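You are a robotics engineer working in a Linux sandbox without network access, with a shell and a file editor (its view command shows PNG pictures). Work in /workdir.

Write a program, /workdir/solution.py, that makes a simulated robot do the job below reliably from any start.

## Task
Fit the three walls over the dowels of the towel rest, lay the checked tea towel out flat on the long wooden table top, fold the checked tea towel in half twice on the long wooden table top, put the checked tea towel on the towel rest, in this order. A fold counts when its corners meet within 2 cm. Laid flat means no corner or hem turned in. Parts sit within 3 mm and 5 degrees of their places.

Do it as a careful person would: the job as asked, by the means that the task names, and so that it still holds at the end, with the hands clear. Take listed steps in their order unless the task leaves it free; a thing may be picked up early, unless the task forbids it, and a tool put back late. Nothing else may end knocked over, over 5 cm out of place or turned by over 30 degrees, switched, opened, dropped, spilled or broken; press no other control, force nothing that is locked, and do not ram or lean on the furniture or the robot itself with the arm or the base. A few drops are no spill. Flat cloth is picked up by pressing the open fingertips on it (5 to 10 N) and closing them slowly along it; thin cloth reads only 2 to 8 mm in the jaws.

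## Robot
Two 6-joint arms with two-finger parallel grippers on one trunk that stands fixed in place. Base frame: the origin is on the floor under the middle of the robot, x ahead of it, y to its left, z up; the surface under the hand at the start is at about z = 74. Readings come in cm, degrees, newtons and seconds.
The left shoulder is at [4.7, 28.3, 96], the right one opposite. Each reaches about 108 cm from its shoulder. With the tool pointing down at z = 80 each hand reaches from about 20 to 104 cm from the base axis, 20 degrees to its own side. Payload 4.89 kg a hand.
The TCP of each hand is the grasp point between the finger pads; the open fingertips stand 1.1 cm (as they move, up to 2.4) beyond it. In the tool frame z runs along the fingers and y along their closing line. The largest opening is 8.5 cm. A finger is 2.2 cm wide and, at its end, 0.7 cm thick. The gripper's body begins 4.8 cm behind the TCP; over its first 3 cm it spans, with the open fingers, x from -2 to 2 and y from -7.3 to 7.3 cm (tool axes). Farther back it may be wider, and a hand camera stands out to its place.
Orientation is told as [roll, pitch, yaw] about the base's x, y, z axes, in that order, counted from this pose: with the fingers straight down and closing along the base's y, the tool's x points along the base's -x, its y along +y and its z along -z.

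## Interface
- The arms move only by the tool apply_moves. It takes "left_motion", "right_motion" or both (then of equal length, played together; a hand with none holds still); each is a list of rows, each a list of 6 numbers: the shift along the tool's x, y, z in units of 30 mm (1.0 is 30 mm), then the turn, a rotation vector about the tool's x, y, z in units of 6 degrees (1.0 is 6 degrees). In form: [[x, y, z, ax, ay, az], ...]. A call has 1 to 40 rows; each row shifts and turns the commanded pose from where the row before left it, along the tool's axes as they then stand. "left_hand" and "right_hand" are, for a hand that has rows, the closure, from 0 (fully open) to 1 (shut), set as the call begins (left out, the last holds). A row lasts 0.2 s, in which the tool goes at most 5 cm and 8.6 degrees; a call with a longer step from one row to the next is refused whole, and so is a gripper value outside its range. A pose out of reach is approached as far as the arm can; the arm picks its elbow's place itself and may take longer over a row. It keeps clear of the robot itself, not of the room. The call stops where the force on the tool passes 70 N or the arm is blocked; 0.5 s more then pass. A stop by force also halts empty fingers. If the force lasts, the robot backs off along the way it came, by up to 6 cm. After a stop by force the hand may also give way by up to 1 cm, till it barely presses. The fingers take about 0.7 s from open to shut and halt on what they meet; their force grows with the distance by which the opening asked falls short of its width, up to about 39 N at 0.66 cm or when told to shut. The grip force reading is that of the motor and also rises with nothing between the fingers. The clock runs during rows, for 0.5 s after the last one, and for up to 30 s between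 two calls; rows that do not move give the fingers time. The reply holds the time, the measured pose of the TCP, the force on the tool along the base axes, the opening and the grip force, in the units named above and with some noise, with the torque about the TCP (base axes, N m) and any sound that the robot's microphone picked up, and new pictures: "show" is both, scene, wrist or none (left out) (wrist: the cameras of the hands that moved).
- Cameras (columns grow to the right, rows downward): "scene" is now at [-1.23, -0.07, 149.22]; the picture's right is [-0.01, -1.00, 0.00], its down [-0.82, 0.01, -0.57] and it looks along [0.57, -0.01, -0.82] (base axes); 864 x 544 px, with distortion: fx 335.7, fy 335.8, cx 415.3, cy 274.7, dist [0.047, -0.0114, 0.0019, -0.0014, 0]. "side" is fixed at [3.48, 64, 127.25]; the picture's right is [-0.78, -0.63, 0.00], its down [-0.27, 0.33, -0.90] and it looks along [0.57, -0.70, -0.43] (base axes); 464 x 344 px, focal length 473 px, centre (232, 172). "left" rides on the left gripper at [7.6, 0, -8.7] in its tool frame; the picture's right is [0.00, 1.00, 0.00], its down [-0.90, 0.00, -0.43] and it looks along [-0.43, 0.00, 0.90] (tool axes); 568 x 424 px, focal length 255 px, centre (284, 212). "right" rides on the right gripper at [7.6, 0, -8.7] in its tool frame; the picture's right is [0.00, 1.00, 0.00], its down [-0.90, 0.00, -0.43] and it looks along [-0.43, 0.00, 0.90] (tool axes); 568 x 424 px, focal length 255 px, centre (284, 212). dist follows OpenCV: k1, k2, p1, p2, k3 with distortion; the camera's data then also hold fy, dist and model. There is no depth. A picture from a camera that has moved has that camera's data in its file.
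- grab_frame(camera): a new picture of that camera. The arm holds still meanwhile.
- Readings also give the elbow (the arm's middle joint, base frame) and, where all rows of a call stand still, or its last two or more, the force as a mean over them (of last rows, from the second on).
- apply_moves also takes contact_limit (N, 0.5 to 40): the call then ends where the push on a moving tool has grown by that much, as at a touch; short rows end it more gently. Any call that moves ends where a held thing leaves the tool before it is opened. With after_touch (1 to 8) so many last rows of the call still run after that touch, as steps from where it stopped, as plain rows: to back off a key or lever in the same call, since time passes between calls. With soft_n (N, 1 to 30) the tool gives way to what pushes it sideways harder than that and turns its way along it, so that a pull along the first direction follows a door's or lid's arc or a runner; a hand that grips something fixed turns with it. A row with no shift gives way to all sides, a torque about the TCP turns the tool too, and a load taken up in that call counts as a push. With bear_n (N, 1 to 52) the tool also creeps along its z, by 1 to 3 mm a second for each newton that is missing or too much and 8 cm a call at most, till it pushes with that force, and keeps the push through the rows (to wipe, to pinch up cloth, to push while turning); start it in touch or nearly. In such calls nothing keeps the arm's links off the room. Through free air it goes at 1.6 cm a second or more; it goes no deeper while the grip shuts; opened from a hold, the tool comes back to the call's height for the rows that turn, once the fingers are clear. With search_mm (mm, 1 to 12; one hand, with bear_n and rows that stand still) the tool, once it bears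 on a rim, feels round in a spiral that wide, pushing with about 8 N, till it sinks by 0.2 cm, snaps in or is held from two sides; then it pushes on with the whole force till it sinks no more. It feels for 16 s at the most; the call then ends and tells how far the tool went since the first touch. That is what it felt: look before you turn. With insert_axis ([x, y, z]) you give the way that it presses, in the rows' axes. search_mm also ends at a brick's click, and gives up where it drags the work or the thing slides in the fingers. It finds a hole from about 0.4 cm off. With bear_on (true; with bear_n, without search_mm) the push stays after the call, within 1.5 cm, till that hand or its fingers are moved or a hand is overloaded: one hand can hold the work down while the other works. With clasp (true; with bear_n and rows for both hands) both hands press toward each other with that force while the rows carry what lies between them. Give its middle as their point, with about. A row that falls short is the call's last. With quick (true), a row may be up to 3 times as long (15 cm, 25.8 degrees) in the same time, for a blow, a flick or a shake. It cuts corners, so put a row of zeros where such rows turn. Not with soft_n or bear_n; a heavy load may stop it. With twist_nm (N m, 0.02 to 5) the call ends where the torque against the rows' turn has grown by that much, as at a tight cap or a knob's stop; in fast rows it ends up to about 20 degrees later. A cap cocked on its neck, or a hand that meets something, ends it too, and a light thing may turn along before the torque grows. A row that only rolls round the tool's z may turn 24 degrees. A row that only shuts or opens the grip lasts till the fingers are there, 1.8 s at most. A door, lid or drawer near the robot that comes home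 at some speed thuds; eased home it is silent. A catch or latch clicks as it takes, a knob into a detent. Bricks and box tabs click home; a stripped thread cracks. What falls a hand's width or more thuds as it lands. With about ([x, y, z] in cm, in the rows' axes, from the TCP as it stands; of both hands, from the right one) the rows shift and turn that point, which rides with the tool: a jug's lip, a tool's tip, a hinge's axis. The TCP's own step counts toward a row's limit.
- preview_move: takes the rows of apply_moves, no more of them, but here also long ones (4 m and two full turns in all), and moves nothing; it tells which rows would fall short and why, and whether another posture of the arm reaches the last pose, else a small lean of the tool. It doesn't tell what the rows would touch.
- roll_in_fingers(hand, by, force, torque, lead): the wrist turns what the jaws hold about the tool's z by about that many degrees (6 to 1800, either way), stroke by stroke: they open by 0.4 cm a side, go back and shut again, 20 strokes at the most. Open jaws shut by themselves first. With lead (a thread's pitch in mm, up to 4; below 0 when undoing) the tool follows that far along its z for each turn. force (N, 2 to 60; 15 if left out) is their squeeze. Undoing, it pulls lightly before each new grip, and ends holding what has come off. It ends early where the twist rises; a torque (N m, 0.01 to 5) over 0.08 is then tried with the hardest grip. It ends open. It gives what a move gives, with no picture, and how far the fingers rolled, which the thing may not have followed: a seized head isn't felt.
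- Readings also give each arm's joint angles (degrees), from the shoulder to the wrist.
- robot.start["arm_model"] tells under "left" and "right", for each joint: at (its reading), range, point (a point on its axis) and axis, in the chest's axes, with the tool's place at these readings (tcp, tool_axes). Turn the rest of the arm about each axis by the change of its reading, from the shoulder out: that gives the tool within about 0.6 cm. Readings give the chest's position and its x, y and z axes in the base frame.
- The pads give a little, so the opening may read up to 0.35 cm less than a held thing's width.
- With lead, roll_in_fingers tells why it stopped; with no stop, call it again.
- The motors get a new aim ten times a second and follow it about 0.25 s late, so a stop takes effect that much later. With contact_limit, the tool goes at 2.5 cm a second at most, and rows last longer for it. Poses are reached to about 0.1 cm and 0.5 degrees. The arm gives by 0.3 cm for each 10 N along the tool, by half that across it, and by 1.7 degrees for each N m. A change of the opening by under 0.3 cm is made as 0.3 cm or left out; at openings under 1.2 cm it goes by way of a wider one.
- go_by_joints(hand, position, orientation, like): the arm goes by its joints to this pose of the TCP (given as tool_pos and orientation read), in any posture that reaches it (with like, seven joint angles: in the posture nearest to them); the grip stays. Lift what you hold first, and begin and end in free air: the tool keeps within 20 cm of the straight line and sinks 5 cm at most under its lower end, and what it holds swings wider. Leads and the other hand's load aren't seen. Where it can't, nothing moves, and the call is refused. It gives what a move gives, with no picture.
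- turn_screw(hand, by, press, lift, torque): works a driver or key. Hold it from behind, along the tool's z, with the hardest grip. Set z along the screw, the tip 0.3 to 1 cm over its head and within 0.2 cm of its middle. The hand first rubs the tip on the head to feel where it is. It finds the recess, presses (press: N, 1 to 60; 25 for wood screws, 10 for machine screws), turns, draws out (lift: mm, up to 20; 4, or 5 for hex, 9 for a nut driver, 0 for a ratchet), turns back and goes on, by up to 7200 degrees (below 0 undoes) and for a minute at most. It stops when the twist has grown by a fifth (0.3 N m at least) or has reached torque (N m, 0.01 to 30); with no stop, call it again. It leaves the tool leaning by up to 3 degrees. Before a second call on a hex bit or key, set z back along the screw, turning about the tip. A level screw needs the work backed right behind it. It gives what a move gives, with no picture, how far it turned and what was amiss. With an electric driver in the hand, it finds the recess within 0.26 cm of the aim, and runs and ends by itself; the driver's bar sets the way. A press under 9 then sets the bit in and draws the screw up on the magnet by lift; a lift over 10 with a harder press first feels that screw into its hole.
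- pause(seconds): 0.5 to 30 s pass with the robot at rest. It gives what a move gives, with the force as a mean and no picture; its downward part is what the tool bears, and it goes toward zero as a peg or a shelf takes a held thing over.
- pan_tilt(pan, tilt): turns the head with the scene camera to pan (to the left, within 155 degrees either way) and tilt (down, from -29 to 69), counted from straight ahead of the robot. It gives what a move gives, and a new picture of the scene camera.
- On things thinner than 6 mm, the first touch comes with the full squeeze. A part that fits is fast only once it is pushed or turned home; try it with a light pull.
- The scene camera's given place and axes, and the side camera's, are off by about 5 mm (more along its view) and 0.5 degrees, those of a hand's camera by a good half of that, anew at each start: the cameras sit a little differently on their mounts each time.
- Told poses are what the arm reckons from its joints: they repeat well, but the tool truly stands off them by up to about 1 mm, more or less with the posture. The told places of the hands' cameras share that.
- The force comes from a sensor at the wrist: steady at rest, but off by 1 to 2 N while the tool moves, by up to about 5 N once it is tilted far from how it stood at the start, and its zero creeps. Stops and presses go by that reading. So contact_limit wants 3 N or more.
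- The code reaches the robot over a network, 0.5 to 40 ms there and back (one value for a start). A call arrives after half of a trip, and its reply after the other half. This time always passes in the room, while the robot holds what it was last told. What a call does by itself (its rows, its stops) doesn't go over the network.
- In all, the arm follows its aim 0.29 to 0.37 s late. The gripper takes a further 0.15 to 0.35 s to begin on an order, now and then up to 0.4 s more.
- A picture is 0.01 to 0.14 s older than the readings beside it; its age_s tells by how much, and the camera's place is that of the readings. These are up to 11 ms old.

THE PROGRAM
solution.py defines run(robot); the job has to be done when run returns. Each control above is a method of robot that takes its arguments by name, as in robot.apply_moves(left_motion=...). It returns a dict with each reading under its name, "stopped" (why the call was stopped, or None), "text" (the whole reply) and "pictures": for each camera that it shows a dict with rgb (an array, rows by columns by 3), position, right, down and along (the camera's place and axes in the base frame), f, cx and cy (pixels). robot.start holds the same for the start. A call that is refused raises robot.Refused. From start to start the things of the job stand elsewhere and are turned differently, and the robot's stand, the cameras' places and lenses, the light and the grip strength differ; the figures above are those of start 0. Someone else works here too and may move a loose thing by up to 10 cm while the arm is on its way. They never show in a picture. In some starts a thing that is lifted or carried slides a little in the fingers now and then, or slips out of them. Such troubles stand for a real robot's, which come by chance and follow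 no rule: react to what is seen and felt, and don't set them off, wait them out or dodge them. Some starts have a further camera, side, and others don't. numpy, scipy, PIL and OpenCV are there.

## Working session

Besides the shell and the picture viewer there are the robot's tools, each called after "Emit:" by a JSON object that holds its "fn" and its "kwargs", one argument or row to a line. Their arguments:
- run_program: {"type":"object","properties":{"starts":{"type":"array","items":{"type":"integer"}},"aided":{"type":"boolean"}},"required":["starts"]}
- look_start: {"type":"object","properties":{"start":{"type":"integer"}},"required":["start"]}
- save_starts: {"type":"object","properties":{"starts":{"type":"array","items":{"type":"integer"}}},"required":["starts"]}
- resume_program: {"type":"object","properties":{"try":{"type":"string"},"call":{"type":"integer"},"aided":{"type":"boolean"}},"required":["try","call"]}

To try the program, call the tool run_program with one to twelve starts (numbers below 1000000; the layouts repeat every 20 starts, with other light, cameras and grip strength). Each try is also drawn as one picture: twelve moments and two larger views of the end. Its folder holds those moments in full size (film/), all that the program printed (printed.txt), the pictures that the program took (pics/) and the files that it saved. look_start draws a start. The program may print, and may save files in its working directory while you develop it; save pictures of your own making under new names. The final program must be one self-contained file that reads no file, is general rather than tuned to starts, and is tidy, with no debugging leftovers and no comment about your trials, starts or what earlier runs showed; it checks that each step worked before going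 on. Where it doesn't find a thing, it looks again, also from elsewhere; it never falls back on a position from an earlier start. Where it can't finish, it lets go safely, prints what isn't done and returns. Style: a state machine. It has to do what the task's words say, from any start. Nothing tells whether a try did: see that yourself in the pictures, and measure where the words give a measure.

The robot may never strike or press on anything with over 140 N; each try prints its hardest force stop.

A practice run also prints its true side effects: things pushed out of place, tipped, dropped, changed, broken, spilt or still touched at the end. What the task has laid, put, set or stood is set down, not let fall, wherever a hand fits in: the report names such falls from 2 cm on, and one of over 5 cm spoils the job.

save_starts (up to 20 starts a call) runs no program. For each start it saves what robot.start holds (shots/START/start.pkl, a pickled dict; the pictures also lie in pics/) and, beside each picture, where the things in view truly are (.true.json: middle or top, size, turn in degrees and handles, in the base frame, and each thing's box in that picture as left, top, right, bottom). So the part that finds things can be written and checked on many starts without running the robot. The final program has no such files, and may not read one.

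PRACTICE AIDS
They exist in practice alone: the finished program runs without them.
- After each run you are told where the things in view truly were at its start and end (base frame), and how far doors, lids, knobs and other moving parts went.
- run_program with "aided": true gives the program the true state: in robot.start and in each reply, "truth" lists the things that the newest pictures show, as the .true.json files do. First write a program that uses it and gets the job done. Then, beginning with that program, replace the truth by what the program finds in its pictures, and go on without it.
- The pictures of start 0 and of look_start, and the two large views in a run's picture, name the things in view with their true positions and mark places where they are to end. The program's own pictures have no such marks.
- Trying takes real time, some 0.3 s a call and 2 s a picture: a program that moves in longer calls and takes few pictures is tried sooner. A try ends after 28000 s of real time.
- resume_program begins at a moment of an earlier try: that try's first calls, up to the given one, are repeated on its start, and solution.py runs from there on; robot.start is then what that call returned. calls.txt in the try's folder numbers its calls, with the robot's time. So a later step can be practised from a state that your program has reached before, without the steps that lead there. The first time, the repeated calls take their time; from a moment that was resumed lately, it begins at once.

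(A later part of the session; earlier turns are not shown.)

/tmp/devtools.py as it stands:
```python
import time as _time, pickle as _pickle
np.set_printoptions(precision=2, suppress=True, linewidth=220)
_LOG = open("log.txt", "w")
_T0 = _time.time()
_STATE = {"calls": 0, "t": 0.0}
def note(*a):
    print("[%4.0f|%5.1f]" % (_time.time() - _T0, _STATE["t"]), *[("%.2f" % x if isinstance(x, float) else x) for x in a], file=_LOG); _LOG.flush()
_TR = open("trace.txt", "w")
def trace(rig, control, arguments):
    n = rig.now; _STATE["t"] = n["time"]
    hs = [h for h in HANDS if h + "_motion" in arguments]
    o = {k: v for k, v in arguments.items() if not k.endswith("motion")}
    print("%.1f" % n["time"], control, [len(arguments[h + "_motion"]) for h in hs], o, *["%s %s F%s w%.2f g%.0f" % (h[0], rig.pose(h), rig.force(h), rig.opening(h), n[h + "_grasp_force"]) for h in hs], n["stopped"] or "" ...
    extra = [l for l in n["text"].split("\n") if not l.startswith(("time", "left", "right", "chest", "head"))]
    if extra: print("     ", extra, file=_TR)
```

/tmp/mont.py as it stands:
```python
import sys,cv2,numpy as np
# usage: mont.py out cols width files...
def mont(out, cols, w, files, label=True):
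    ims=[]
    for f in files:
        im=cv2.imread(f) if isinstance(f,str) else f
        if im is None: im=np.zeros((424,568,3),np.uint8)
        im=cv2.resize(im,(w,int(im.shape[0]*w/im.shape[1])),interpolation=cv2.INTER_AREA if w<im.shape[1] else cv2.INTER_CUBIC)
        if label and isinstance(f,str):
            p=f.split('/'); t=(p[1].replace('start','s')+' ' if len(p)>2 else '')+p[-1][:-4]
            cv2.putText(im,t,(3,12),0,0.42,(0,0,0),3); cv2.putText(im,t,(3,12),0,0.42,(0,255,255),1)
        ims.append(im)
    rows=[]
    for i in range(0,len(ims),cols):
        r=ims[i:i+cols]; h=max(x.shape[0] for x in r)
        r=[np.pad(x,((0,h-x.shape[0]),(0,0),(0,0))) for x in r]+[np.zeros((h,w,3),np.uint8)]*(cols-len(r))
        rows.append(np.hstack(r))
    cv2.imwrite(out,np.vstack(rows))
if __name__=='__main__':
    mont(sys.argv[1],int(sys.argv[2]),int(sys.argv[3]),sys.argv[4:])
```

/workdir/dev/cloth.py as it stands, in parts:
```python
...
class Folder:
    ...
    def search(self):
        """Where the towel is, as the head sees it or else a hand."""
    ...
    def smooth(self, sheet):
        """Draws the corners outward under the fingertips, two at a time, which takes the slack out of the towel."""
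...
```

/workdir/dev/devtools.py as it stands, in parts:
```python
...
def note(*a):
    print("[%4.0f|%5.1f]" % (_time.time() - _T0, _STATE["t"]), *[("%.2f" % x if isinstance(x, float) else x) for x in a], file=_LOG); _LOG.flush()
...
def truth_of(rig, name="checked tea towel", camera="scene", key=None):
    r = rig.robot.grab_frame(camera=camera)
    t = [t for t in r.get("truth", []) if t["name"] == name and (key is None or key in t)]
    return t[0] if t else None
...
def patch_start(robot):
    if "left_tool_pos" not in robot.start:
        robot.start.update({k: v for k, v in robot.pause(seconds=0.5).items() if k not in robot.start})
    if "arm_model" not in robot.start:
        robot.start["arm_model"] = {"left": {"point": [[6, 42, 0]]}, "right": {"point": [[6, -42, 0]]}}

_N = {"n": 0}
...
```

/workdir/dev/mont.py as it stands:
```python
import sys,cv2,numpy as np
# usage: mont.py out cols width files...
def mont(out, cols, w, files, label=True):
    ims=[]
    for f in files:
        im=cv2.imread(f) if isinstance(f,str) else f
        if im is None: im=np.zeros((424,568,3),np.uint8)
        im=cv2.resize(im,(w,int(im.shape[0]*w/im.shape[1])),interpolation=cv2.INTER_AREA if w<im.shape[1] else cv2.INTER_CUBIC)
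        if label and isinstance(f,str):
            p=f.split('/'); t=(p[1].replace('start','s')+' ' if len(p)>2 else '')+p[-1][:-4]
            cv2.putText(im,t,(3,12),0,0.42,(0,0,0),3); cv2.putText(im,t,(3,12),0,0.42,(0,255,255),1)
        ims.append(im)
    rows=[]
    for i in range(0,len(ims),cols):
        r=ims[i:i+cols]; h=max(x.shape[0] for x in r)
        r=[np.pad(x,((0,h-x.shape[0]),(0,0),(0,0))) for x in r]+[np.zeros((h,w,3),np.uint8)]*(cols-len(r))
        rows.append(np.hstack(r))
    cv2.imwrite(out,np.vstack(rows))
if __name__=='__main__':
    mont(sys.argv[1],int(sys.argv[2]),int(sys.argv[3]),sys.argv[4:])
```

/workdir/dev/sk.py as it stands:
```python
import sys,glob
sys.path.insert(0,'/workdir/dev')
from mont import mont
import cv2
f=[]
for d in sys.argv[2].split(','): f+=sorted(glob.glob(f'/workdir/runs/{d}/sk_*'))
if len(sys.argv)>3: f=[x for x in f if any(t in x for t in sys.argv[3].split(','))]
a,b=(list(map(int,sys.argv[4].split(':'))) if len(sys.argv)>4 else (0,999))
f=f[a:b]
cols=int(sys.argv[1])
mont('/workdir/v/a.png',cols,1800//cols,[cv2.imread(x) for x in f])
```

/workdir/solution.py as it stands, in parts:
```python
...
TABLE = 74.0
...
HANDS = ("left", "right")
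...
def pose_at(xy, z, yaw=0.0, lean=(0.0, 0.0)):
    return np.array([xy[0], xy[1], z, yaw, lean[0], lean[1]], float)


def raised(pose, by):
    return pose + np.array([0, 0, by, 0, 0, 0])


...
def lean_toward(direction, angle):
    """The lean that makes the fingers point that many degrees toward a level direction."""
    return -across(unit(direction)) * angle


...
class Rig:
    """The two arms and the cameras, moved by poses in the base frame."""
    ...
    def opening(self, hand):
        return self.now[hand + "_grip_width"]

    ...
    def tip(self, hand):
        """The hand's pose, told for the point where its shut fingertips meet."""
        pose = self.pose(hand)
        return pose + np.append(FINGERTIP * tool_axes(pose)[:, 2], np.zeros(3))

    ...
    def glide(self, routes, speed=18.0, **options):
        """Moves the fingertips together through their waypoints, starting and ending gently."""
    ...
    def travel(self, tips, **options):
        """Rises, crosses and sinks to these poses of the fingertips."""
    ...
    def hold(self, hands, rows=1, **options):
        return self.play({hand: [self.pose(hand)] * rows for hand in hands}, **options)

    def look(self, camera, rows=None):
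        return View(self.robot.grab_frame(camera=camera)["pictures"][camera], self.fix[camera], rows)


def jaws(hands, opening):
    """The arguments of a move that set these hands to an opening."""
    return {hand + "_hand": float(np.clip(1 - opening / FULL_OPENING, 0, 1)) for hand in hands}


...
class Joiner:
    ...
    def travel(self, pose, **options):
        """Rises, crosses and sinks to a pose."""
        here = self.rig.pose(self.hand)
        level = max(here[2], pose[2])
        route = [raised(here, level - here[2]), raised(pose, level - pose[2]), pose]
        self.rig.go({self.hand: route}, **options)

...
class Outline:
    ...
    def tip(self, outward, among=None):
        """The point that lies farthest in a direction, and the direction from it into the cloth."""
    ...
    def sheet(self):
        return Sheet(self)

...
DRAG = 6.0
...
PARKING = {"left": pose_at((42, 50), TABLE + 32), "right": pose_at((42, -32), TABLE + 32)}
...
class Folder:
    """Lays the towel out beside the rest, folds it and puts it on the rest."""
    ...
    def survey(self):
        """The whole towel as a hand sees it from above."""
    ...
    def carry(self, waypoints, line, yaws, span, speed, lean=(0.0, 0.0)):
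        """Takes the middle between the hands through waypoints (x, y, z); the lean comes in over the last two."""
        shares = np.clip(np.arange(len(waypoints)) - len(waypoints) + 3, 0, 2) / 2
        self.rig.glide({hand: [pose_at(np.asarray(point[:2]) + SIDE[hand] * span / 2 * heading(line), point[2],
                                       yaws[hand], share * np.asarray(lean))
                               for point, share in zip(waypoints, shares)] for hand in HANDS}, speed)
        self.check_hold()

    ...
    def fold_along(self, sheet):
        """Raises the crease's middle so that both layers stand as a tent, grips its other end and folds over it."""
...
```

```bash
cd /workdir; cat > dev/lg.py <<'E'
import sys,re,glob
for d in sorted(glob.glob(f'/workdir/runs/{sys.argv[1]}_*')):
    if len(sys.argv)>2 and d.split('start')[-1] not in sys.argv[2].split(','): continue
    print('==',d.split('/')[-1])
    for l in open(d+'/log.txt'):
        l=re.sub(r'^\[ *\d+\| *(\d+)\.\d\]',r'\1',l.rstrip())
        if not l[:1].isdigit(): continue
        l=l.replace("'",'').replace(', ',' ').replace('left','L').replace('right','R')
        l=re.sub(r' +',' ',l)
        m=re.search(r'\]\] (0\.\d+|1\.00)',l)
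        if m and 'seen' in l and len(sys.argv)<4:
            v=float(m.group(1))
            K=re.findall(r'[-\d.]+',l.split('gaps')[1]); 
            if v<0.7 and min(float(K[0]),float(K[1]),float(K[2]),float(K[3]))>3.5 or (v<0.7 and max(map(float,K))>6 and not (0.44<v<0.53)): continue
        if ('heap area' in l or 'drawn area' in l or 'doubled area' in l or 'flap' in l) and len(sys.argv)<4: l=' '.join(l.split()[:4]) 
        print(l[:200])
E
python3 dev/lg.py 034 20,21,30
```

```text
== 034_start20
0 edge 29.12 [53.12 21.5 ]
7 heap area 244.72
19 pinched 5.00 [] [(L 0.32 41.9)]
37 drawn area 393.00
53 pinched 4.90 [] [(L 0.36 12.3)]
77 pinched 4.90 [] [(R 0.36 41.6)]
83 stretched 47.51 [-0.4 -1.9 -0.4] [-0.1 2. 0.4]
102 doubled area 679.88
102 flap -13.877327 (array([56.82
117 pinched 4.90 [] [(L 0.0 0.0) (R 0.36 9.2)]
128 pinched 5.40 [] [(L 0.24 16.2)]
133 stretched 39.03 [-0.1 -2.5 0. ] [0.3 2.2 0. ]
153 laid area 681.08 size [25.94 42.8 ] dent 17.55 [58.47 20.51 1.69]
167 pinched 4.90 [] [(L 0.32 9.9) (R 0.32 10.9)]
174 stretched 47.09 [ 0. -1.9 -0.3] [-0.5 2.1 0.7]
192 laid area 731.72 size [23.43 46.46] dent 12.97 [49.52 19.5 0. ]
209 pinched 4.90 [] [(L 0.29 6.4) (R 0.32 10.4)]
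214 stretched 36.40 [ 0.4 -1.9 0.2] [-0.7 1.1 -0.2]
234 seen [[68.5 1.0 74.1] [71.3 40.1 74.1] [42.9 43.2 74.1] [45.1 -0.5 75.3]] 0.89 76.40 gaps [39.2 43.8 23.5 28.6 49.4 48.3]
234 laid area 1106.12 size [27.82 42.32] dent 2.79 [56.63 20.63 -2.27]
248 pinched 4.90 [] [(L 0.36 4.2) (R 0.0 0.5)]
262 pinched 5.40 [] [(R 0.16 41.7)]
271 pinched 5.90 [] [(R 0.29 15.2)]
277 stretched 38.10 [-0.2 -2.3 0. ] [-0.8 2.1 0. ]
294 seen [[60.6 -2.7 74.1] [65.2 40.9 74.1] [37.0 41.6 74.4] [35.8 -0.4 75.0]] 0.88 77.50 gaps [43.8 42.0 24.9 28.2 50.2 50.7]
294 laid area 1101.08 size [27.86 41.16] dent 2.39 [51.63 19.69 -2.23]
310 pinched 4.90 [] [(L 0.24 4.9) (R 0.32 7.0)]
316 stretched 39.80 [-0.3 -2.5 -0.5] [ 0. 1.4 -0.3]
336 seen [[70.6 1.4 74.1] [71.4 43.4 74.3] [42.3 45.2 74.1] [42.7 1.0 75.0]] 0.92 75.90 gaps [42.0 44.2 27.9 29.2 52.1 51.2]
336 laid area 1165.92 size [28.22 42.82] dent 1.56 [56.1 22.54 -1.42]
346 smoothed 3.37 [-1.5 -2.8 3.8] [-1.8 2.7 3.7]
348 then [[72.1 0.2 74.1] [72.9 44.5 74.1] [43.5 45.1 74.2] [42.8 1.0 75.0]] 0.99 75.00 gaps [44.3 44.1 29.3 29.4 53.2 52.9]
359 smoothed 1.43 [ 1.7 -3.4 5.1] [0.2 2.2 2.3]
361 then [[71.2 0.5 74.1] [71.8 44.6 74.1] [42.2 45.4 74.1] [41.5 0.9 74.8]] 1.00 74.80 gaps [44.1 44.5 29.7 29.6 53.5 53.2]
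367 seen [[71.2 0.5 74.1] [71.8 44.6 74.1] [42.2 45.4 74.1] [41.5 0.9 74.8]] 1.00 74.80 gaps [44.1 44.5 29.7 29.6 53.5 53.2]
367 laid area 1257.72 size [29.03 44.03] dent 0.69 [56.77 22.41 -1.15]
384 pinched 4.40 () [(R 0.29 9.6) (L 0.29 6.5)]
389 hanging [-4.4 0. -0.4] [ 3.8 -0.3 -0.6] [[67.6 31.2 76.8] [67.5 31.8 76.4] [38.2 30.0 76.6] [38.8 28.9 77.1]] 0.05 98.70 gaps [0.7 1.3 28.9 29.4 29.4 28.9]
406 seen [[68.0 21.8 74.4] [67.6 22.5 74.6] [38.0 22.4 74.2] [38.3 22.0 74.1]] 0.52 75.10 gaps [0.8 0.5 29.7 29.6 30.0 29.3]
406 half area 632.40 size [29.49 21.82] dent 0.65 [53.12 11.2 0. ]
430 pinched 4.40 () [(R 0.48 9.9)]
436 tent [[66.5 13.8 74.4] [66.4 14.7 74.6] [40.0 14.4 74.3] [40.3 14.3 74.1]] 0.30 89.40 gaps [0.9 0.4 26.2 26.4 26.5 26.1]
444 squeezed 0.43 42.10
450 hanging [-0.2 -1. -0.6] [-0.5 0.2 -0.4] [[62.1 23.5 77.4] [62.3 24.1 78.1] [56.6 24.1 78.2] [60.0 23.3 76.7]] 0.09 92.20 gaps [0.9 3.8 2.2 5.7 5.6 2.8]
== 034_start21
0 edge 18.43 [50. 25.8]
7 heap area 268.08
18 pinched 5.00 [] [(L 0.31 39.9)]
37 drawn area 372.68
53 pinched 4.90 [] [(L 0.27 6.7)]
78 pinched 4.90 [R] [(R 0.31 39.8)]
85 stretched 52.08 [ 0. -2.2 0.2] [ 0.2 2.5 -0.3]
104 doubled area 524.28
104 flap 34.548912 (array([52.4
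128 pinched 4.90 [L] [(L 0.24 39.5) (R 0.2 39.8)]
134 stretched 40.14 [ 0.2 -2.6 -0.1] [ 0.5 2.6 -0.1]
154 seen [[34.8 3.6 74.1] [38.6 45.4 74.1] [62.6 46.5 75.3] [63.5 4.6 74.1]] 0.89 77.10 gaps [42.0 41.9 28.7 24.1 51.1 47.8]
154 laid area 1091.12 size [27.87 41.57] dent 3.06 [48. 25.03 0.86]
169 pinched 4.90 [] [(L 0.27 6.9) (R 0.2 39.7)]
174 stretched 37.88 [ 0. -1.7 -0.2] [0.3 1.8 0.7]
193 seen [[33.6 6.3 74.1] [35.9 47.8 74.1] [60.0 50.9 74.1] [62.6 6.5 74.1]] 0.89 76.60 gaps [41.6 44.5 29.0 24.3 51.8 49.2]
193 laid area 1100.68 size [27.27 42.81] dent 3.69 [47.94 28.11 1.27]
210 pinched 4.90 [] [(L 0.27 9.1) (R 0.24 9.9)]
216 stretched 40.63 [ 0.4 -1.4 0.2] [0.2 0.8 0.3]
236 seen [[34.5 3.4 74.1] [35.5 47.5 74.1] [63.1 47.2 75.3] [63.4 4.3 74.1]] 0.96 75.80 gaps [44.1 42.9 28.9 27.6 52.3 51.4]
236 laid area 1173.16 size [28.02 42.97] dent 1.18 [48.27 25.67 -0.28]
248 smoothed 2.78 [-0.9 -3. 4.2] [-1. 3. 4.6]
250 then [[35.5 3.7 74.1] [35.8 47.5 74.1] [64.9 48.0 74.1] [64.9 3.5 74.1]] 1.00 74.80 gaps [43.8 44.5 29.4 29.1 53.2 52.8]
261 smoothed 1.63 [ 1.7 -3.4 3.8] [1.4 3.3 4.5]
263 then [[34.5 3.3 74.1] [34.5 47.7 74.1] [63.9 47.7 74.2] [63.9 3.4 74.1]] 1.00 74.60 gaps [44.4 44.3 29.4 29.4 53.3 53.2]
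270 seen [[34.5 3.3 74.1] [34.5 47.7 74.1] [63.9 47.7 74.2] [63.9 3.4 74.1]] 1.00 74.60 gaps [44.4 44.3 29.4 29.4 53.3 53.2]
270 laid area 1243.48 size [28.89 43.63] dent 0.78 [48.9 25.7 0. ]
282 smoothed 1.43 [-0.9 -2.1 3.3] [-0.7 2.1 3.3]
284 then [[35.5 3.3 74.1] [35.5 47.5 74.1] [65.0 47.9 74.1] [65.1 3.2 74.1]] 1.00 74.60 gaps [44.2 44.7 29.6 29.5 53.5 53.3]
297 smoothed 1.08 [ 1.9 -2.6 4.4] [1.2 1.9 3.1]
299 then [[34.4 3.2 74.1] [34.2 47.6 74.1] [63.7 48.0 74.1] [64.0 3.5 74.1]] 1.00 74.50 gaps [44.4 44.5 29.6 29.5 53.5 53.2]
306 seen [[34.4 3.2 74.1] [34.2 47.6 74.1] [63.7 48.0 74.1] [64.0 3.5 74.1]] 1.00 74.50 gaps [44.4 44.5 29.6 29.5 53.5 53.2]
306 laid area 1251.88 size [28.98 43.82] dent 0.63 [48.74 25.7 0.48]
320 pinched 4.90 [] [(L 0.0 32.1) (R 0.31 9.7)]
330 pinched 5.40 [] [(L 0.0 32.1)]
342 pinched 5.90 [] [(L 0.24 13.3)]
348 stretched 38.64 [ 0.2 -2.2 0. ] [-0.2 2. 0.1]
366 seen [[34.2 5.3 74.1] [33.7 47.0 74.1] [61.4 49.4 74.1] [62.4 4.7 74.1]] 0.93 75.50 gaps [41.7 44.7 28.2 27.8 51.8 51.1]
366 laid area 1145.56 size [28.03 42.49] dent 1.31 [48.56 26.79 1.74]
378 smoothed 3.99 [ 0.6 -1.4 1.7] [1. 1.6 3.2]
380 then [[33.3 3.6 74.1] [31.3 47.9 74.1] [60.6 49.4 74.1] [62.7 5.0 74.1]] 1.00 74.70 gaps [44.3 44.4 29.4 29.3 53.3 53.2]
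390 smoothed 1.33 [-1.7 -3.4 6.6] [-1.1 2.2 3.2]
392 then [[34.5 3.9 74.1] [32.5 48.0 74.1] [61.9 49.8 74.1] [63.9 5.2 74.1]] 1.00 74.60 gaps [44.1 44.6 29.4 29.5 53.5 53.1]
== 034_start30
0 edge 47.58 [69. 27.]
7 heap area 284.52
21 pinched 5.00 [] [(L 0.24 45.1)]
39 drawn area 450.88
55 pinched 4.90 [] [(L 0.4 12.5)]
78 pinched 4.90 [] [(R 0.4 45.1)]
83 stretched 42.73 [ 0. -0.4 0.2] [-0.4 1.3 0. ]
103 heap area 724.08
120 pinched 5.00 [] [(L 0.36 12.5)]
141 drawn area 510.32
157 pinched 4.90 [] [(L 0.4 11.3)]
185 pinched 4.90 [R] [(R 0.36 8.9)]
191 stretched 40.55 [-0.5 0.2 -0.1] [-0.1 0.7 0.5]
210 heap area 627.12
225 pinched 5.00 [] [(L 0.36 45.0)]
244 drawn area 432.96
260 pinched 4.90 [] [(L 0.28 4.5)]
287 pinched 4.90 [] [(R 0.2 44.8)]
294 stretched 49.41 [ 0.4 -0.2 -0.5] [ 0.6 1.5 -0.6]
314 doubled area 688.12
314 flap -32.51187 (array([75.7
334 pinched 4.90 [R] [(L 0.24 11.4) (R 0.24 44.5)]
340 stretched 40.80 [ 1.1 -1.3 0.1] [-0.8 1.4 -0.3]
360 seen [[89.9 47.9 74.1] [91.0 5.9 74.1] [63.0 4.4 75.0] [63.4 46.7 74.1]] 0.92 75.80 gaps [42.0 42.3 26.5 28.1 51.2 49.3]
360 laid area 1179.28 size [28.23 43.19] dent 1.53 [75.65 26.52 1.86]
373 smoothed 3.08 [-0.2 -2.1 5.3] [-0.9 2.1 2.6]
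375 then [[91.5 49.4 74.1] [92.7 5.0 74.4] [63.6 5.1 75.0] [64.2 46.8 74.1]] 0.99 75.10 gaps [44.4 41.7 27.4 29.1 52.4 50.6]
386 smoothed 3.45 [ 1. -2.7 4.3] [0.4 3.6 3.4]
388 then [[90.5 49.6 74.1] [92.2 5.5 74.4] [62.7 4.5 74.6] [62.8 47.5 74.1]] 1.00 74.70 gaps [44.1 43.0 27.8 29.5 53.0 51.3]
```

```bash
cd /workdir; python3 dev/lg.py 034 26,36,22;  python3 dev/sk.py 11 034_start20,034_start21,034_start26,034_start30,034_start36,034_start22 survey
```

```text
== 034_start22
0 edge 23.85 [50. 14.8]
6 heap area 319.84
18 pinched 5.00 [] [(L 0.43 9.3)]
37 drawn area 331.84
50 pinched 4.90 [L] [(L 0.24 33.8)]
68 short R [ 42.34 -4.94 78.92 121.01 -0.31 1.68] [ 42.01 -5.11 77.2 121.32 0. 0. ] oint angles: [30.3 24.1 0.0 119.2 141.7 89.4 -90.8]
68 SETBACK drawn the R hand did not get where it was sent
75 short R [ 40.79 -32.35 106.44 0.11 0.6 -2. ] [ 42. -32. 108.4 0. 0. 0. ] t_joint angles: [-6.9 -22.6 0.0 119.8 99.2 89.2 -6.9]
75 again the R hand did not get where it was sent
94 heap area 276.96
111 pinched 5.00 [] [(L 0.03 0.0)]
123 pinched 5.50 [] [(L 0.35 13.3)]
144 drawn area 490.92
159 pinched 4.90 [] [(L 0.27 9.5)]
184 pinched 4.90 [] [(R 0.32 4.1)]
189 stretched 43.22 [ 0.1 -1.4 -0.5] [-0.3 1.6 0. ]
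196 short L [ 35.82 32.36 77.42 -89.5 -0.1 -0.2 ] [ 35. 32.41 76.8 -90. 0. -0. ] [1.0 0.0001 -0.0002] [-0.0001 1.0 -0.0002] [0.0002 0.0002 1.0]]
196 SETBACK drawn the L hand did not get where it was sent
208 seen [[62.0 -6.7 74.4] [51.5 34.7 74.1] [41.9 31.6 74.1] [36.2 -9.7 76.1]] 0.79 77.20 gaps [42.7 41.7 26.0 10.1 43.3 47.0]
208 heap area 957.00
222 pinched 5.00 [] [(L 3.32 16.5)]
227 SETBACK heap the towel slipped out of the fingers
239 seen [[62.0 -6.6 74.4] [51.5 34.7 74.1] [41.9 31.6 74.1] [38.1 -9.2 74.9]] 0.78 77.50 gaps [42.6 41.0 24.0 10.1 43.2 45.9]
239 heap area 946.52
254 pinched 5.00 [] [(L 0.24 34.4)]
271 drawn area 312.64
287 pinched 4.90 [L] [(L 0.27 14.5)]
312 pinched 4.90 [] [(R 0.27 14.5)]
319 stretched 51.40 [ 0.5 -1.6 0.1] [-0.6 2.3 -0.2]
338 doubled area 558.32
338 flap -30.697838 (array([53.7
353 pinched 4.90 [R] [(L 0.19 33.6) (R 0.24 34.5)]
359 stretched 40.03 [ 0.1 -1.6 0.2] [ 0.1 1.2 -1.1]
378 seen [[38.2 38.0 74.8] [44.0 -1.4 74.6] [65.7 -6.9 74.3] [66.3 36.5 74.6]] 0.87 76.60 gaps [39.8 43.4 28.1 22.4 52.7 44.0]
378 laid area 1068.68 size [27.9 41.28] dent 4.33 [51.66 16.71 -1.4 ]
393 pinched 4.90 [] [(L 0.27 6.3) (R 0.19 33.5)]
399 stretched 36.97 [0.1 0.5 0. ] [0.3 0.2 0. ]
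== 034_start26
0 edge 34.33 [58.33 15.3 ]
8 heap area 311.04
19 pinched 5.00 [] [(L 0.24 6.3)]
37 drawn area 473.44
54 pinched 4.90 [] [(L 0.36 3.7)]
81 pinched 4.90 [] [(R 0.2 33.6)]
88 stretched 40.60 [ 1. -1.7 -0.1] [-0.2 2.3 -0.2]
108 heap area 576.08
123 pinched 5.00 [] [(L 0.4 3.3)]
142 drawn area 326.96
154 pinched 4.90 [] [(L 0.0 27.4)]
164 pinched 5.40 [] [(L 0.24 12.5)]
186 pinched 4.90 [] [(R 0.12 34.1)]
199 pinched 5.40 [] [(R 0.28 7.4)]
207 stretched 52.62 [ 0.6 -2.9 0.6] [0.1 2. 0.1]
226 doubled area 661.68
226 flap -39.267563 (array([63.62
246 pinched 4.90 [R] [(L 0.32 4.4) (R 0.24 33.9)]
252 stretched 39.21 [ 0.1 -0.2 -0.1] [-0.2 -0.6 -0.6]
259 SETBACK doubled the towel slipped out of the fingers
273 heap area 547.80
290 pinched 5.00 [L] [(L 0.4 10.5)]
308 drawn area 440.56
325 pinched 4.90 [L] [(L 0.24 14.6)]
349 pinched 4.90 [R] [(R 0.28 33.9)]
355 stretched 49.78 [ 0.6 -1.6 -0.3] [ 0.6 2. -0.1]
375 doubled area 636.68
375 flap -30.224106 (array([62.83
395 pinched 4.90 [R] [(L 0.28 4.7) (R 0.36 22.9)]
401 stretched 37.22 [ 0.1 -1. 0.7] [ 0.2 0.1 -0.8]
== 034_start36
0 edge 19.10 [50. 18.4]
7 heap area 297.64
21 pinched 5.00 [] [(L 0.36 11.7)]
39 drawn area 384.20
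54 pinched 4.90 [] [(L 0.28 3.9)]
80 pinched 4.90 [] [(R 0.28 7.1)]
86 stretched 49.88 [-0.2 -2.6 -0.6] [-0.1 2.6 -0.5]
105 doubled area 670.96
105 flap -31.866936 (array([55.43
129 pinched 4.90 [R] [(L 0.28 11.2) (R 0.36 7.0)]
134 stretched 39.52 [ 0. -2.4 -0.4] [ 0. 1.7 -0.8]
154 seen [[41.2 -5.4 74.1] [35.9 36.7 74.1] [61.4 38.3 76.3] [63.3 -0.7 74.1]] 0.86 76.70 gaps [42.4 39.1 22.6 25.6 48.2 46.4]
154 laid area 1050.80 size [27.35 42.18] dent 5.53 [49.06 17.11 0.98]
168 pinched 4.90 [] [(L 0.0 30.7) (R 0.2 15.2)]
180 pinched 5.40 [] [(L 0.24 15.4)]
186 stretched 39.72 [ 0.1 -1.9 -0.5] [-0.2 1.9 -0.4]
204 seen [[33.6 -1.8 74.3] [35.4 38.6 74.1] [59.9 43.0 75.3] [62.8 -0.6 74.1]] 0.90 76.30 gaps [40.4 43.7 29.2 24.9 52.0 47.8]
204 laid area 1126.32 size [28.31 43. ] dent 2.95 [48.23 20.02 1.44]
220 pinched 4.90 [] [(L 0.32 7.1) (R 0.24 7.3)]
226 stretched 40.02 [ 0. -1.6 -0.5] [-0.1 1.3 -0.1]
246 seen [[34.7 -4.7 74.1] [36.3 38.0 74.1] [61.5 38.0 76.5] [63.5 -3.3 74.1]] 0.95 76.50 gaps [42.7 41.4 28.8 25.3 50.5 49.5]
246 laid area 1187.88 size [28.66 42.69] dent 2.42 [48.45 17.45 1.55]
255 SETBACK laid the fingers jammed on the table
265 seen [[34.3 -4.4 74.1] [35.3 36.7 74.1] [61.6 39.3 76.1] [62.6 -4.0 74.1]] 0.91 76.10 gaps [41.1 43.4 28.3 26.5 51.6 49.0]
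265 heap area 1152.92
280 pinched 5.00 [] [(L 0.36 11.5)]
297 drawn area 395.48
309 pinched 4.90 [L] [(L 0.08 41.7)]
319 pinched 5.40 [L] [(L 0.2 41.2)]
344 pinched 4.90 [] [(R 0.28 12.5)]
352 stretched 51.43 [-0.6 -2. -0.8] [-0.1 1.6 -0.8]
370 doubled area 694.08
370 flap 33.798203 (array([53.14
392 pinched 4.90 [L] [(L 0.2 41.8) (R 0.24 7.5)]
398 stretched 40.04 [-0.2 -0.3 -0.5] [ 0.4 -0.9 0.1]
```

View /workdir/v/a.png

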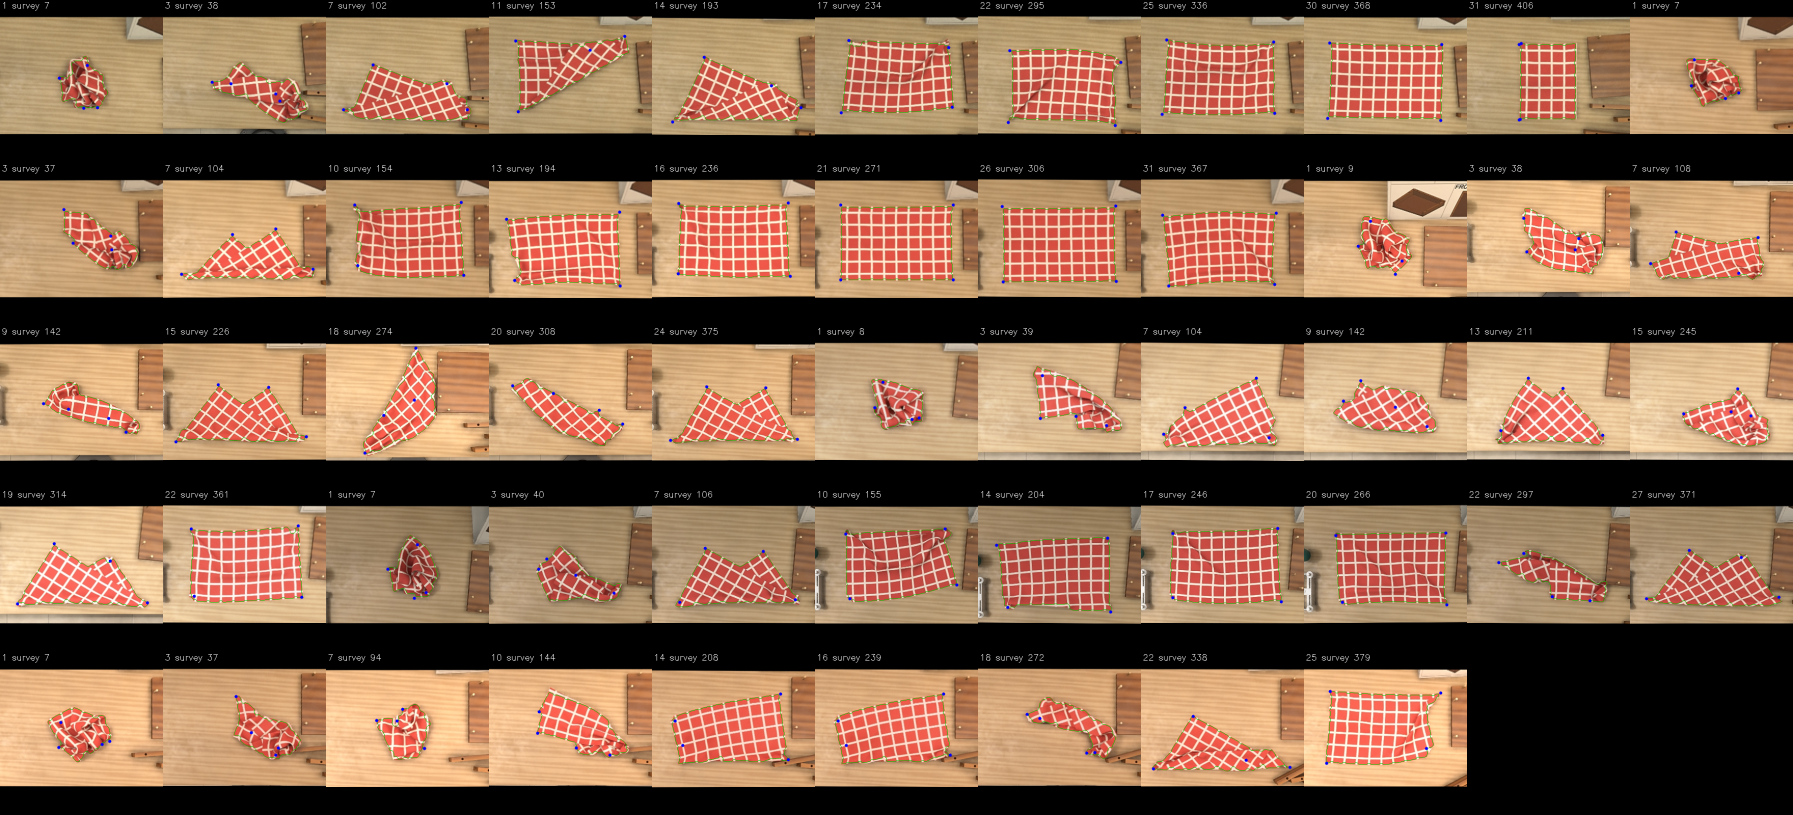

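```bash
cd /workdir
ls runs/034_start20/ | tail -22; awk '$2>360' runs/034_start20/calls.txt | tr '\n' ';' | sed 's/ s apply_moves//g'; python3 dev/mont.py v/a.png 3 600 runs/034_start20/sk_03[123]*.png $(ls runs/034_start20/pics/*scene.png | tail -3)
```

```text
sk_014_survey.png
sk_015_close.png
sk_016_close.png
sk_017_survey.png
sk_018_close.png
sk_019_close.png
sk_020_close.png
sk_021_close.png
sk_022_survey.png
sk_023_close.png
sk_024_close.png
sk_025_survey.png
sk_026_close.png
sk_027_close.png
sk_028_close.png
sk_029_close.png
sk_030_survey.png
sk_031_survey.png
sk_032_side.png
sk_033_side.png
solution.py
trace.txt
157 361.1;158 361.2 s grab_frame;159 364.5;160 367.8;161 367.8 s grab_frame;162 372.2;163 374.1;164 376.2;165 377.9;166 383.6;167 384.7;168 388.6;169 389.9;170 390.0 s grab_frame;171 395.5;172 398.4;173 400.7;174 403.8;175 406.5;176 406.5 s grab_frame;177 411.1;178 411.1 s grab_frame;179 413.8;180 413.8 s grab_frame;181 418.1;182 420.0;183 422.1;184 423.8;185 429.5;186 430.6;187 434.0;188 436.7;189 436.8 s grab_frame;190 442.5;191 444.8;192 447.3;193 449.4;194 450.7;195 450.7 s grab_frame;196 454.9;197 457.8;198 460.1;
```

View /workdir/v/a.png

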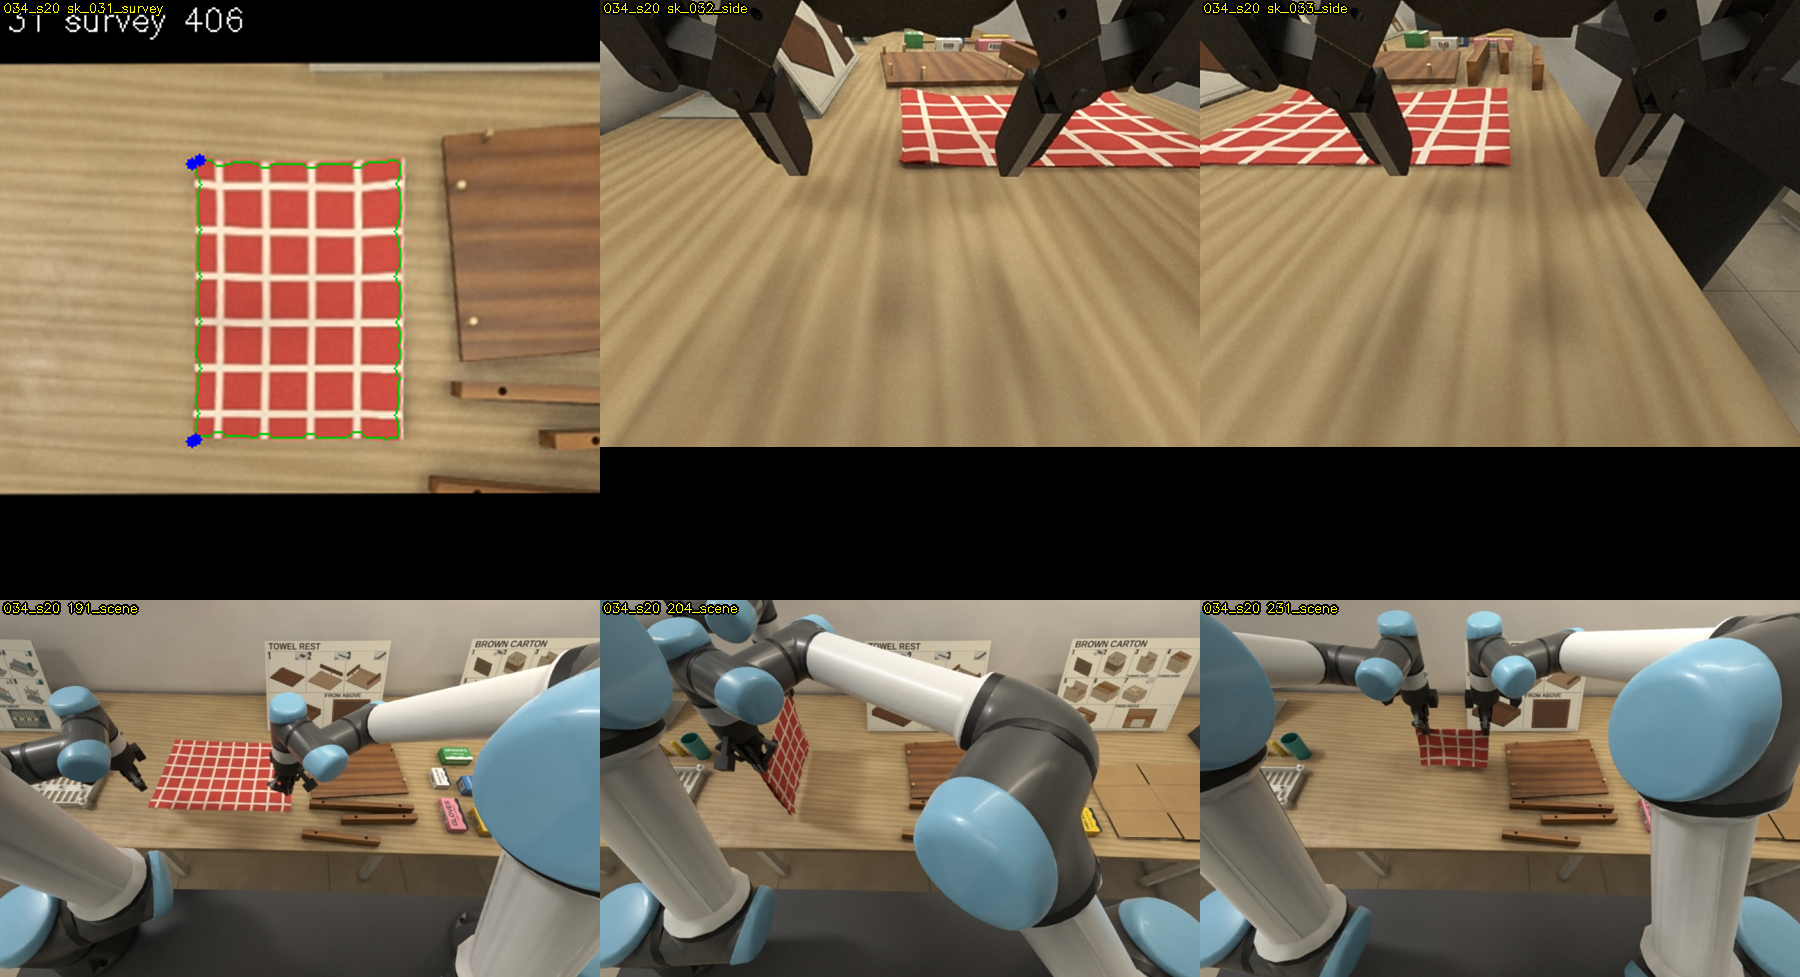

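```bash
cd /workdir; cat > dev/xlib.py <<'E'
def setup(robot, rest=(59.5, -20.5, -85.0), edge=29.1):
    patch_start(robot)
    rig = Rig(robot); f = Folder(rig, np.array(rest), edge)
    return rig, f
ORDER = {}
def stack(tag, rig, camera="scene", order=None):
    """corner offsets against their mean, top layer first"""
    t = truth_of(rig, camera=camera) or truth_of(rig, camera="left") or truth_of(rig, camera="right")
    if t is None: note(tag, "no truth"); return
    K = np.array(t["own_corners"])[list(order or ORDER["o"])]
    gap = max(np.linalg.norm(a - b) for a in K for b in K)
    note("%-10s" % tag, "mean", K.mean(0).round(1), "dx", (K[:, 0] - K[:, 0].mean()).round(1), "dy", (K[:, 1] - K[:, 1].mean()).round(1), "z", K[:, 2], "MAX %.1f" % gap, "top", t.get("top_z"), "w %.2f %.2f" % (rig.opening("left"), rig.opening("right")))
    return K
def profile(rig, point, tag="prof"):
    rig.travel({"left": pose_at(np.array(point[:2]) + [0, 3], point[2] + 3.0, -90, lean_toward([0, -1], 42))}, **jaws(["left"], 8.5))
    v = rig.look("left"); _N["n"] += 1
    cv2.imwrite("sk_%03d_%s.png" % (_N["n"], tag), cv2.resize(v.rgb[::-1, ::-1, ::-1][90:290, 134:434], None, fx=2, fy=2, interpolation=cv2.INTER_CUBIC))
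E
cat > dev/x1.py <<'E'
exec(open("/workdir/dev/xlib.py").read()) if False else None
def lay2(self, end, direction, drop, line, yaws, span, level=TABLE, drag=DRAG, low=0.4, lean=0.0):
    rig = self.rig
    rig.hold(HANDS, 3); stack("hang", rig)
    P = lambda back, h: np.append(end - back * direction, level + h)
    self.carry([P(drop + drag, drop + 1), P(drop - 4, drop - 4)], line, yaws, span, 9.0); stack("dragged", rig)
    self.carry([P(3, 3), P(0, 1.2)], line, yaws, span, 9.0); stack("laid", rig)
    L = lean_toward(-direction, 45)
    self.carry([P(-1.0, 1.2)], line, yaws, span, 9.0, L); stack("leant", rig)
    self.carry([P(-5.0, 1.2)], line, yaws, span, 5.0, L); stack("drag2", rig)
def let_go2(self, hands, opening, away=(0, 0)):
    rig = self.rig
    rig.hold(hands, **jaws(hands, 1.5)); stack("opened", rig)
    shift = np.r_[2 * np.array(away), 0, 0, 0, 0]
    rig.glide({hand: [raised(rig.tip(hand) + shift, by) for by in (2.5, 10)] for hand in hands}, 10.0); stack("free", rig)
def run(robot):
    rig, f = setup(robot); ORDER["o"] = (1, 0, 3, 2)
    f.middle[0] += 8
    Folder.lay, Folder.let_go = lay2, let_go2
    f.last_seen = np.array([53, 11]); s = f.survey().sheet()
    f.fold_along(s)
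    rig.travel({"right": PARKING["right"]})
    K = stack("end", rig); profile(rig, [K[0, 0] - 7, K[0, 1], TABLE])
E
cat > dev/build.py <<'E'
import sys,re
parts=['core','wallvis','walls','clothvis','cloth']
main=sys.argv[1]
src=''.join(open(f'/workdir/dev/{p}.py').read() for p in parts)
if main=='final':
    src+=open('/workdir/dev/job.py').read()
    src=''.join(l for l in src.splitlines(True) if not l.rstrip().endswith('# DEV'))
else:
    src+=open('/workdir/dev/job.py').read() if main.startswith('j') else ''
    src+='\n\n'+open('/workdir/dev/devtools.py').read()+open('/workdir/dev/xlib.py').read()+open(f'/workdir/dev/{main}.py').read()+'\n'+'\n'.join(sys.argv[2:])+'\n'
compile(src,'solution.py','exec')
open('/workdir/solution.py','w').write(src)
E
sed -i 1d dev/x1.py; python3 dev/build.py x1
```

```text
(no output)
```

Emit:
{"fn": "resume_program", "kwargs": {
  "try": "034_start20",
  "call": 176,
  "aided": true
}}

```text
start 20: the program ran to its end; ended at 469 s after 34 calls; force stops 0; side effects: none; picture: runs/035_start20/film.png
truly, at the start (base frame, cm): towel rest middle [59.5, -20.5, 75.5], turned -85.0 degrees; long wall middle [42.9, -20.7, 75.8], turned -92.0 degrees; short wall middle [38.6, -25.6, 75.8], turned -88.0 degrees; short wall middle [32.8, -13.7, 75.8], turned -99.0 degrees; checked tea towel middle [58.2, 27.0, 76.5], its own corners [[62.2, 36.5, 76.3], [50.5, 26.9, 75.8], [50.6, 21.5, 77.7], [67.2, 25.5, 74.1]], 21% lying open; long wooden table top top [64.0, 10.0, 74.0], turned 90.0 degrees; towel rest top [58.6, -20.6, 75.2], turned -85.0 degrees; descaler box middle [54.5, -48.0, 75.4], turned 0.0 degrees; glove box middle [41.0, -48.0, 75.3], turned 0.0 degrees; sponge box middle [64.0, -55.5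, 75.8], turned -90.0 degrees; towel rest leaflet middle [86.9, -10.6, 87.3], turned -89.0 degrees; scourer box middle [51.5, -56.5, 75.9], turned 0.0 degrees; dish soap box middle [39.0, -56.5, 75.5], turned 0.0 degrees
truly, at the end (base frame, cm): towel rest middle [59.5, -20.5, 75.5], turned -85.0 degrees; long wall middle [42.9, -20.7, 75.8], turned -92.0 degrees; short wall middle [38.6, -25.6, 75.8], turned -88.0 degrees; short wall middle [32.3, -13.7, 75.8], turned -95.0 degrees; checked tea towel middle [49.6, 13.3, 74.4], its own corners [[56.0, 24.2, 74.9], [55.6, 24.5, 75.0], [55.2, 24.4, 74.3], [56.2, 23.8, 74.7]], 27% lying open; long wooden table top top [64.0, 10.0, 74.0], turned 90.0 degrees; towel rest top [58.6, -20.6, 75.2], turned -85.0 degrees; glove box middle [41.0, -48.0, 75.3], turned 0.0 degrees; descaler box middle [54.5, -48.0, 75.4], turned 0.0 degrees; cutlery cup middle [63.5, 67.5, 78.3], turned -90.0 degrees; dish soap box middle [39.0, -56.5, 75.5], turned 0.0 degrees; scourer box middle [51.5, -56.5, 75.9], turned 0.0 degrees
```

```bash
cd /workdir; cat > dev/l.sh <<'E'
d=$(ls -d /workdir/runs/* | tail -1); echo $d; sed 's/^\[ *[0-9]*|/[/' $d/log.txt | grep -v -e "   seen" | cut -c1-230; python3 /workdir/dev/sk.py ${1:-3} $(basename $d) ${2:-prof} 2>/dev/null
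E
sh dev/l.sh
```

```text
/workdir/runs/035_start20
[423.5]    pinched 4.40 () [('right', 0.32, 42.0)]
[428.9]    tent [[66.3, 14.1, 74.5], [66.3, 14.9, 74.6], [39.8, 14.6, 74.2], [40.2, 14.4, 74.1]] 0.31 89.40 gaps [0.8, 0.5, 26.1, 26.5, 26.5, 26.1]
[440.3]    squeezed 0.53 8.30
[447.0] hang       mean [67.9 24.  77.8] dx [ 1.5  1.1  0.3 -2.9] dy [ 0.4 -0.1 -0.6  0.1] z [78.2 77.4 77.6 78.1] MAX 4.4 top 92.10 w 0.53 0.32
[449.8] dragged    mean [64.2 24.2 74.5] dx [ 0.8  0.9  0.2 -1.8] dy [ 0.5 -0.1 -0.4  0.2] z [74.7 74.5 74.3 74.4] MAX 2.7 top 85.10 w 0.53 0.32
[452.4] laid       mean [59.6 24.4 74.6] dx [ 0.1  0.5  0.6 -1.2] dy [ 0.5 -0.  -0.5  0.2] z [74.9 74.8 74.6 74.1] MAX 2.1 top 77.70 w 0.55 0.32
[454.9] leant      mean [59.4 24.4 74.7] dx [-0.1  0.4  0.5 -0.9] dy [ 0.3 -0.1 -0.5  0.2] z [75.  74.8 74.7 74.2] MAX 1.6 top 77.10 w 0.53 0.32
[456.9] drag2      mean [55.7 24.2 74.7] dx [-0.2  0.2  0.4 -0.5] dy [ 0.3 -0.  -0.4  0.2] z [75.  74.9 74.7 74.3] MAX 1.2 top 77.10 w 0.53 0.32
[458.2] opened     mean [55.8 24.2 74.7] dx [-0.1  0.2  0.5 -0.5] dy [ 0.3 -0.  -0.4  0.2] z [75.  74.9 74.7 74.3] MAX 1.2 top 76.60 w 1.51 1.51
[460.6] free       mean [55.8 24.2 74.7] dx [-0.1  0.2  0.5 -0.5] dy [ 0.3 -0.  -0.4  0.2] z [75.  74.9 74.7 74.3] MAX 1.2 top 75.30 w 1.51 1.51
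[465.1] end        mean [55.8 24.2 74.7] dx [-0.1  0.2  0.5 -0.5] dy [ 0.3 -0.  -0.4  0.2] z [75.  74.9 74.7 74.3] MAX 1.2 top 75.30 w 1.51 1.51
```

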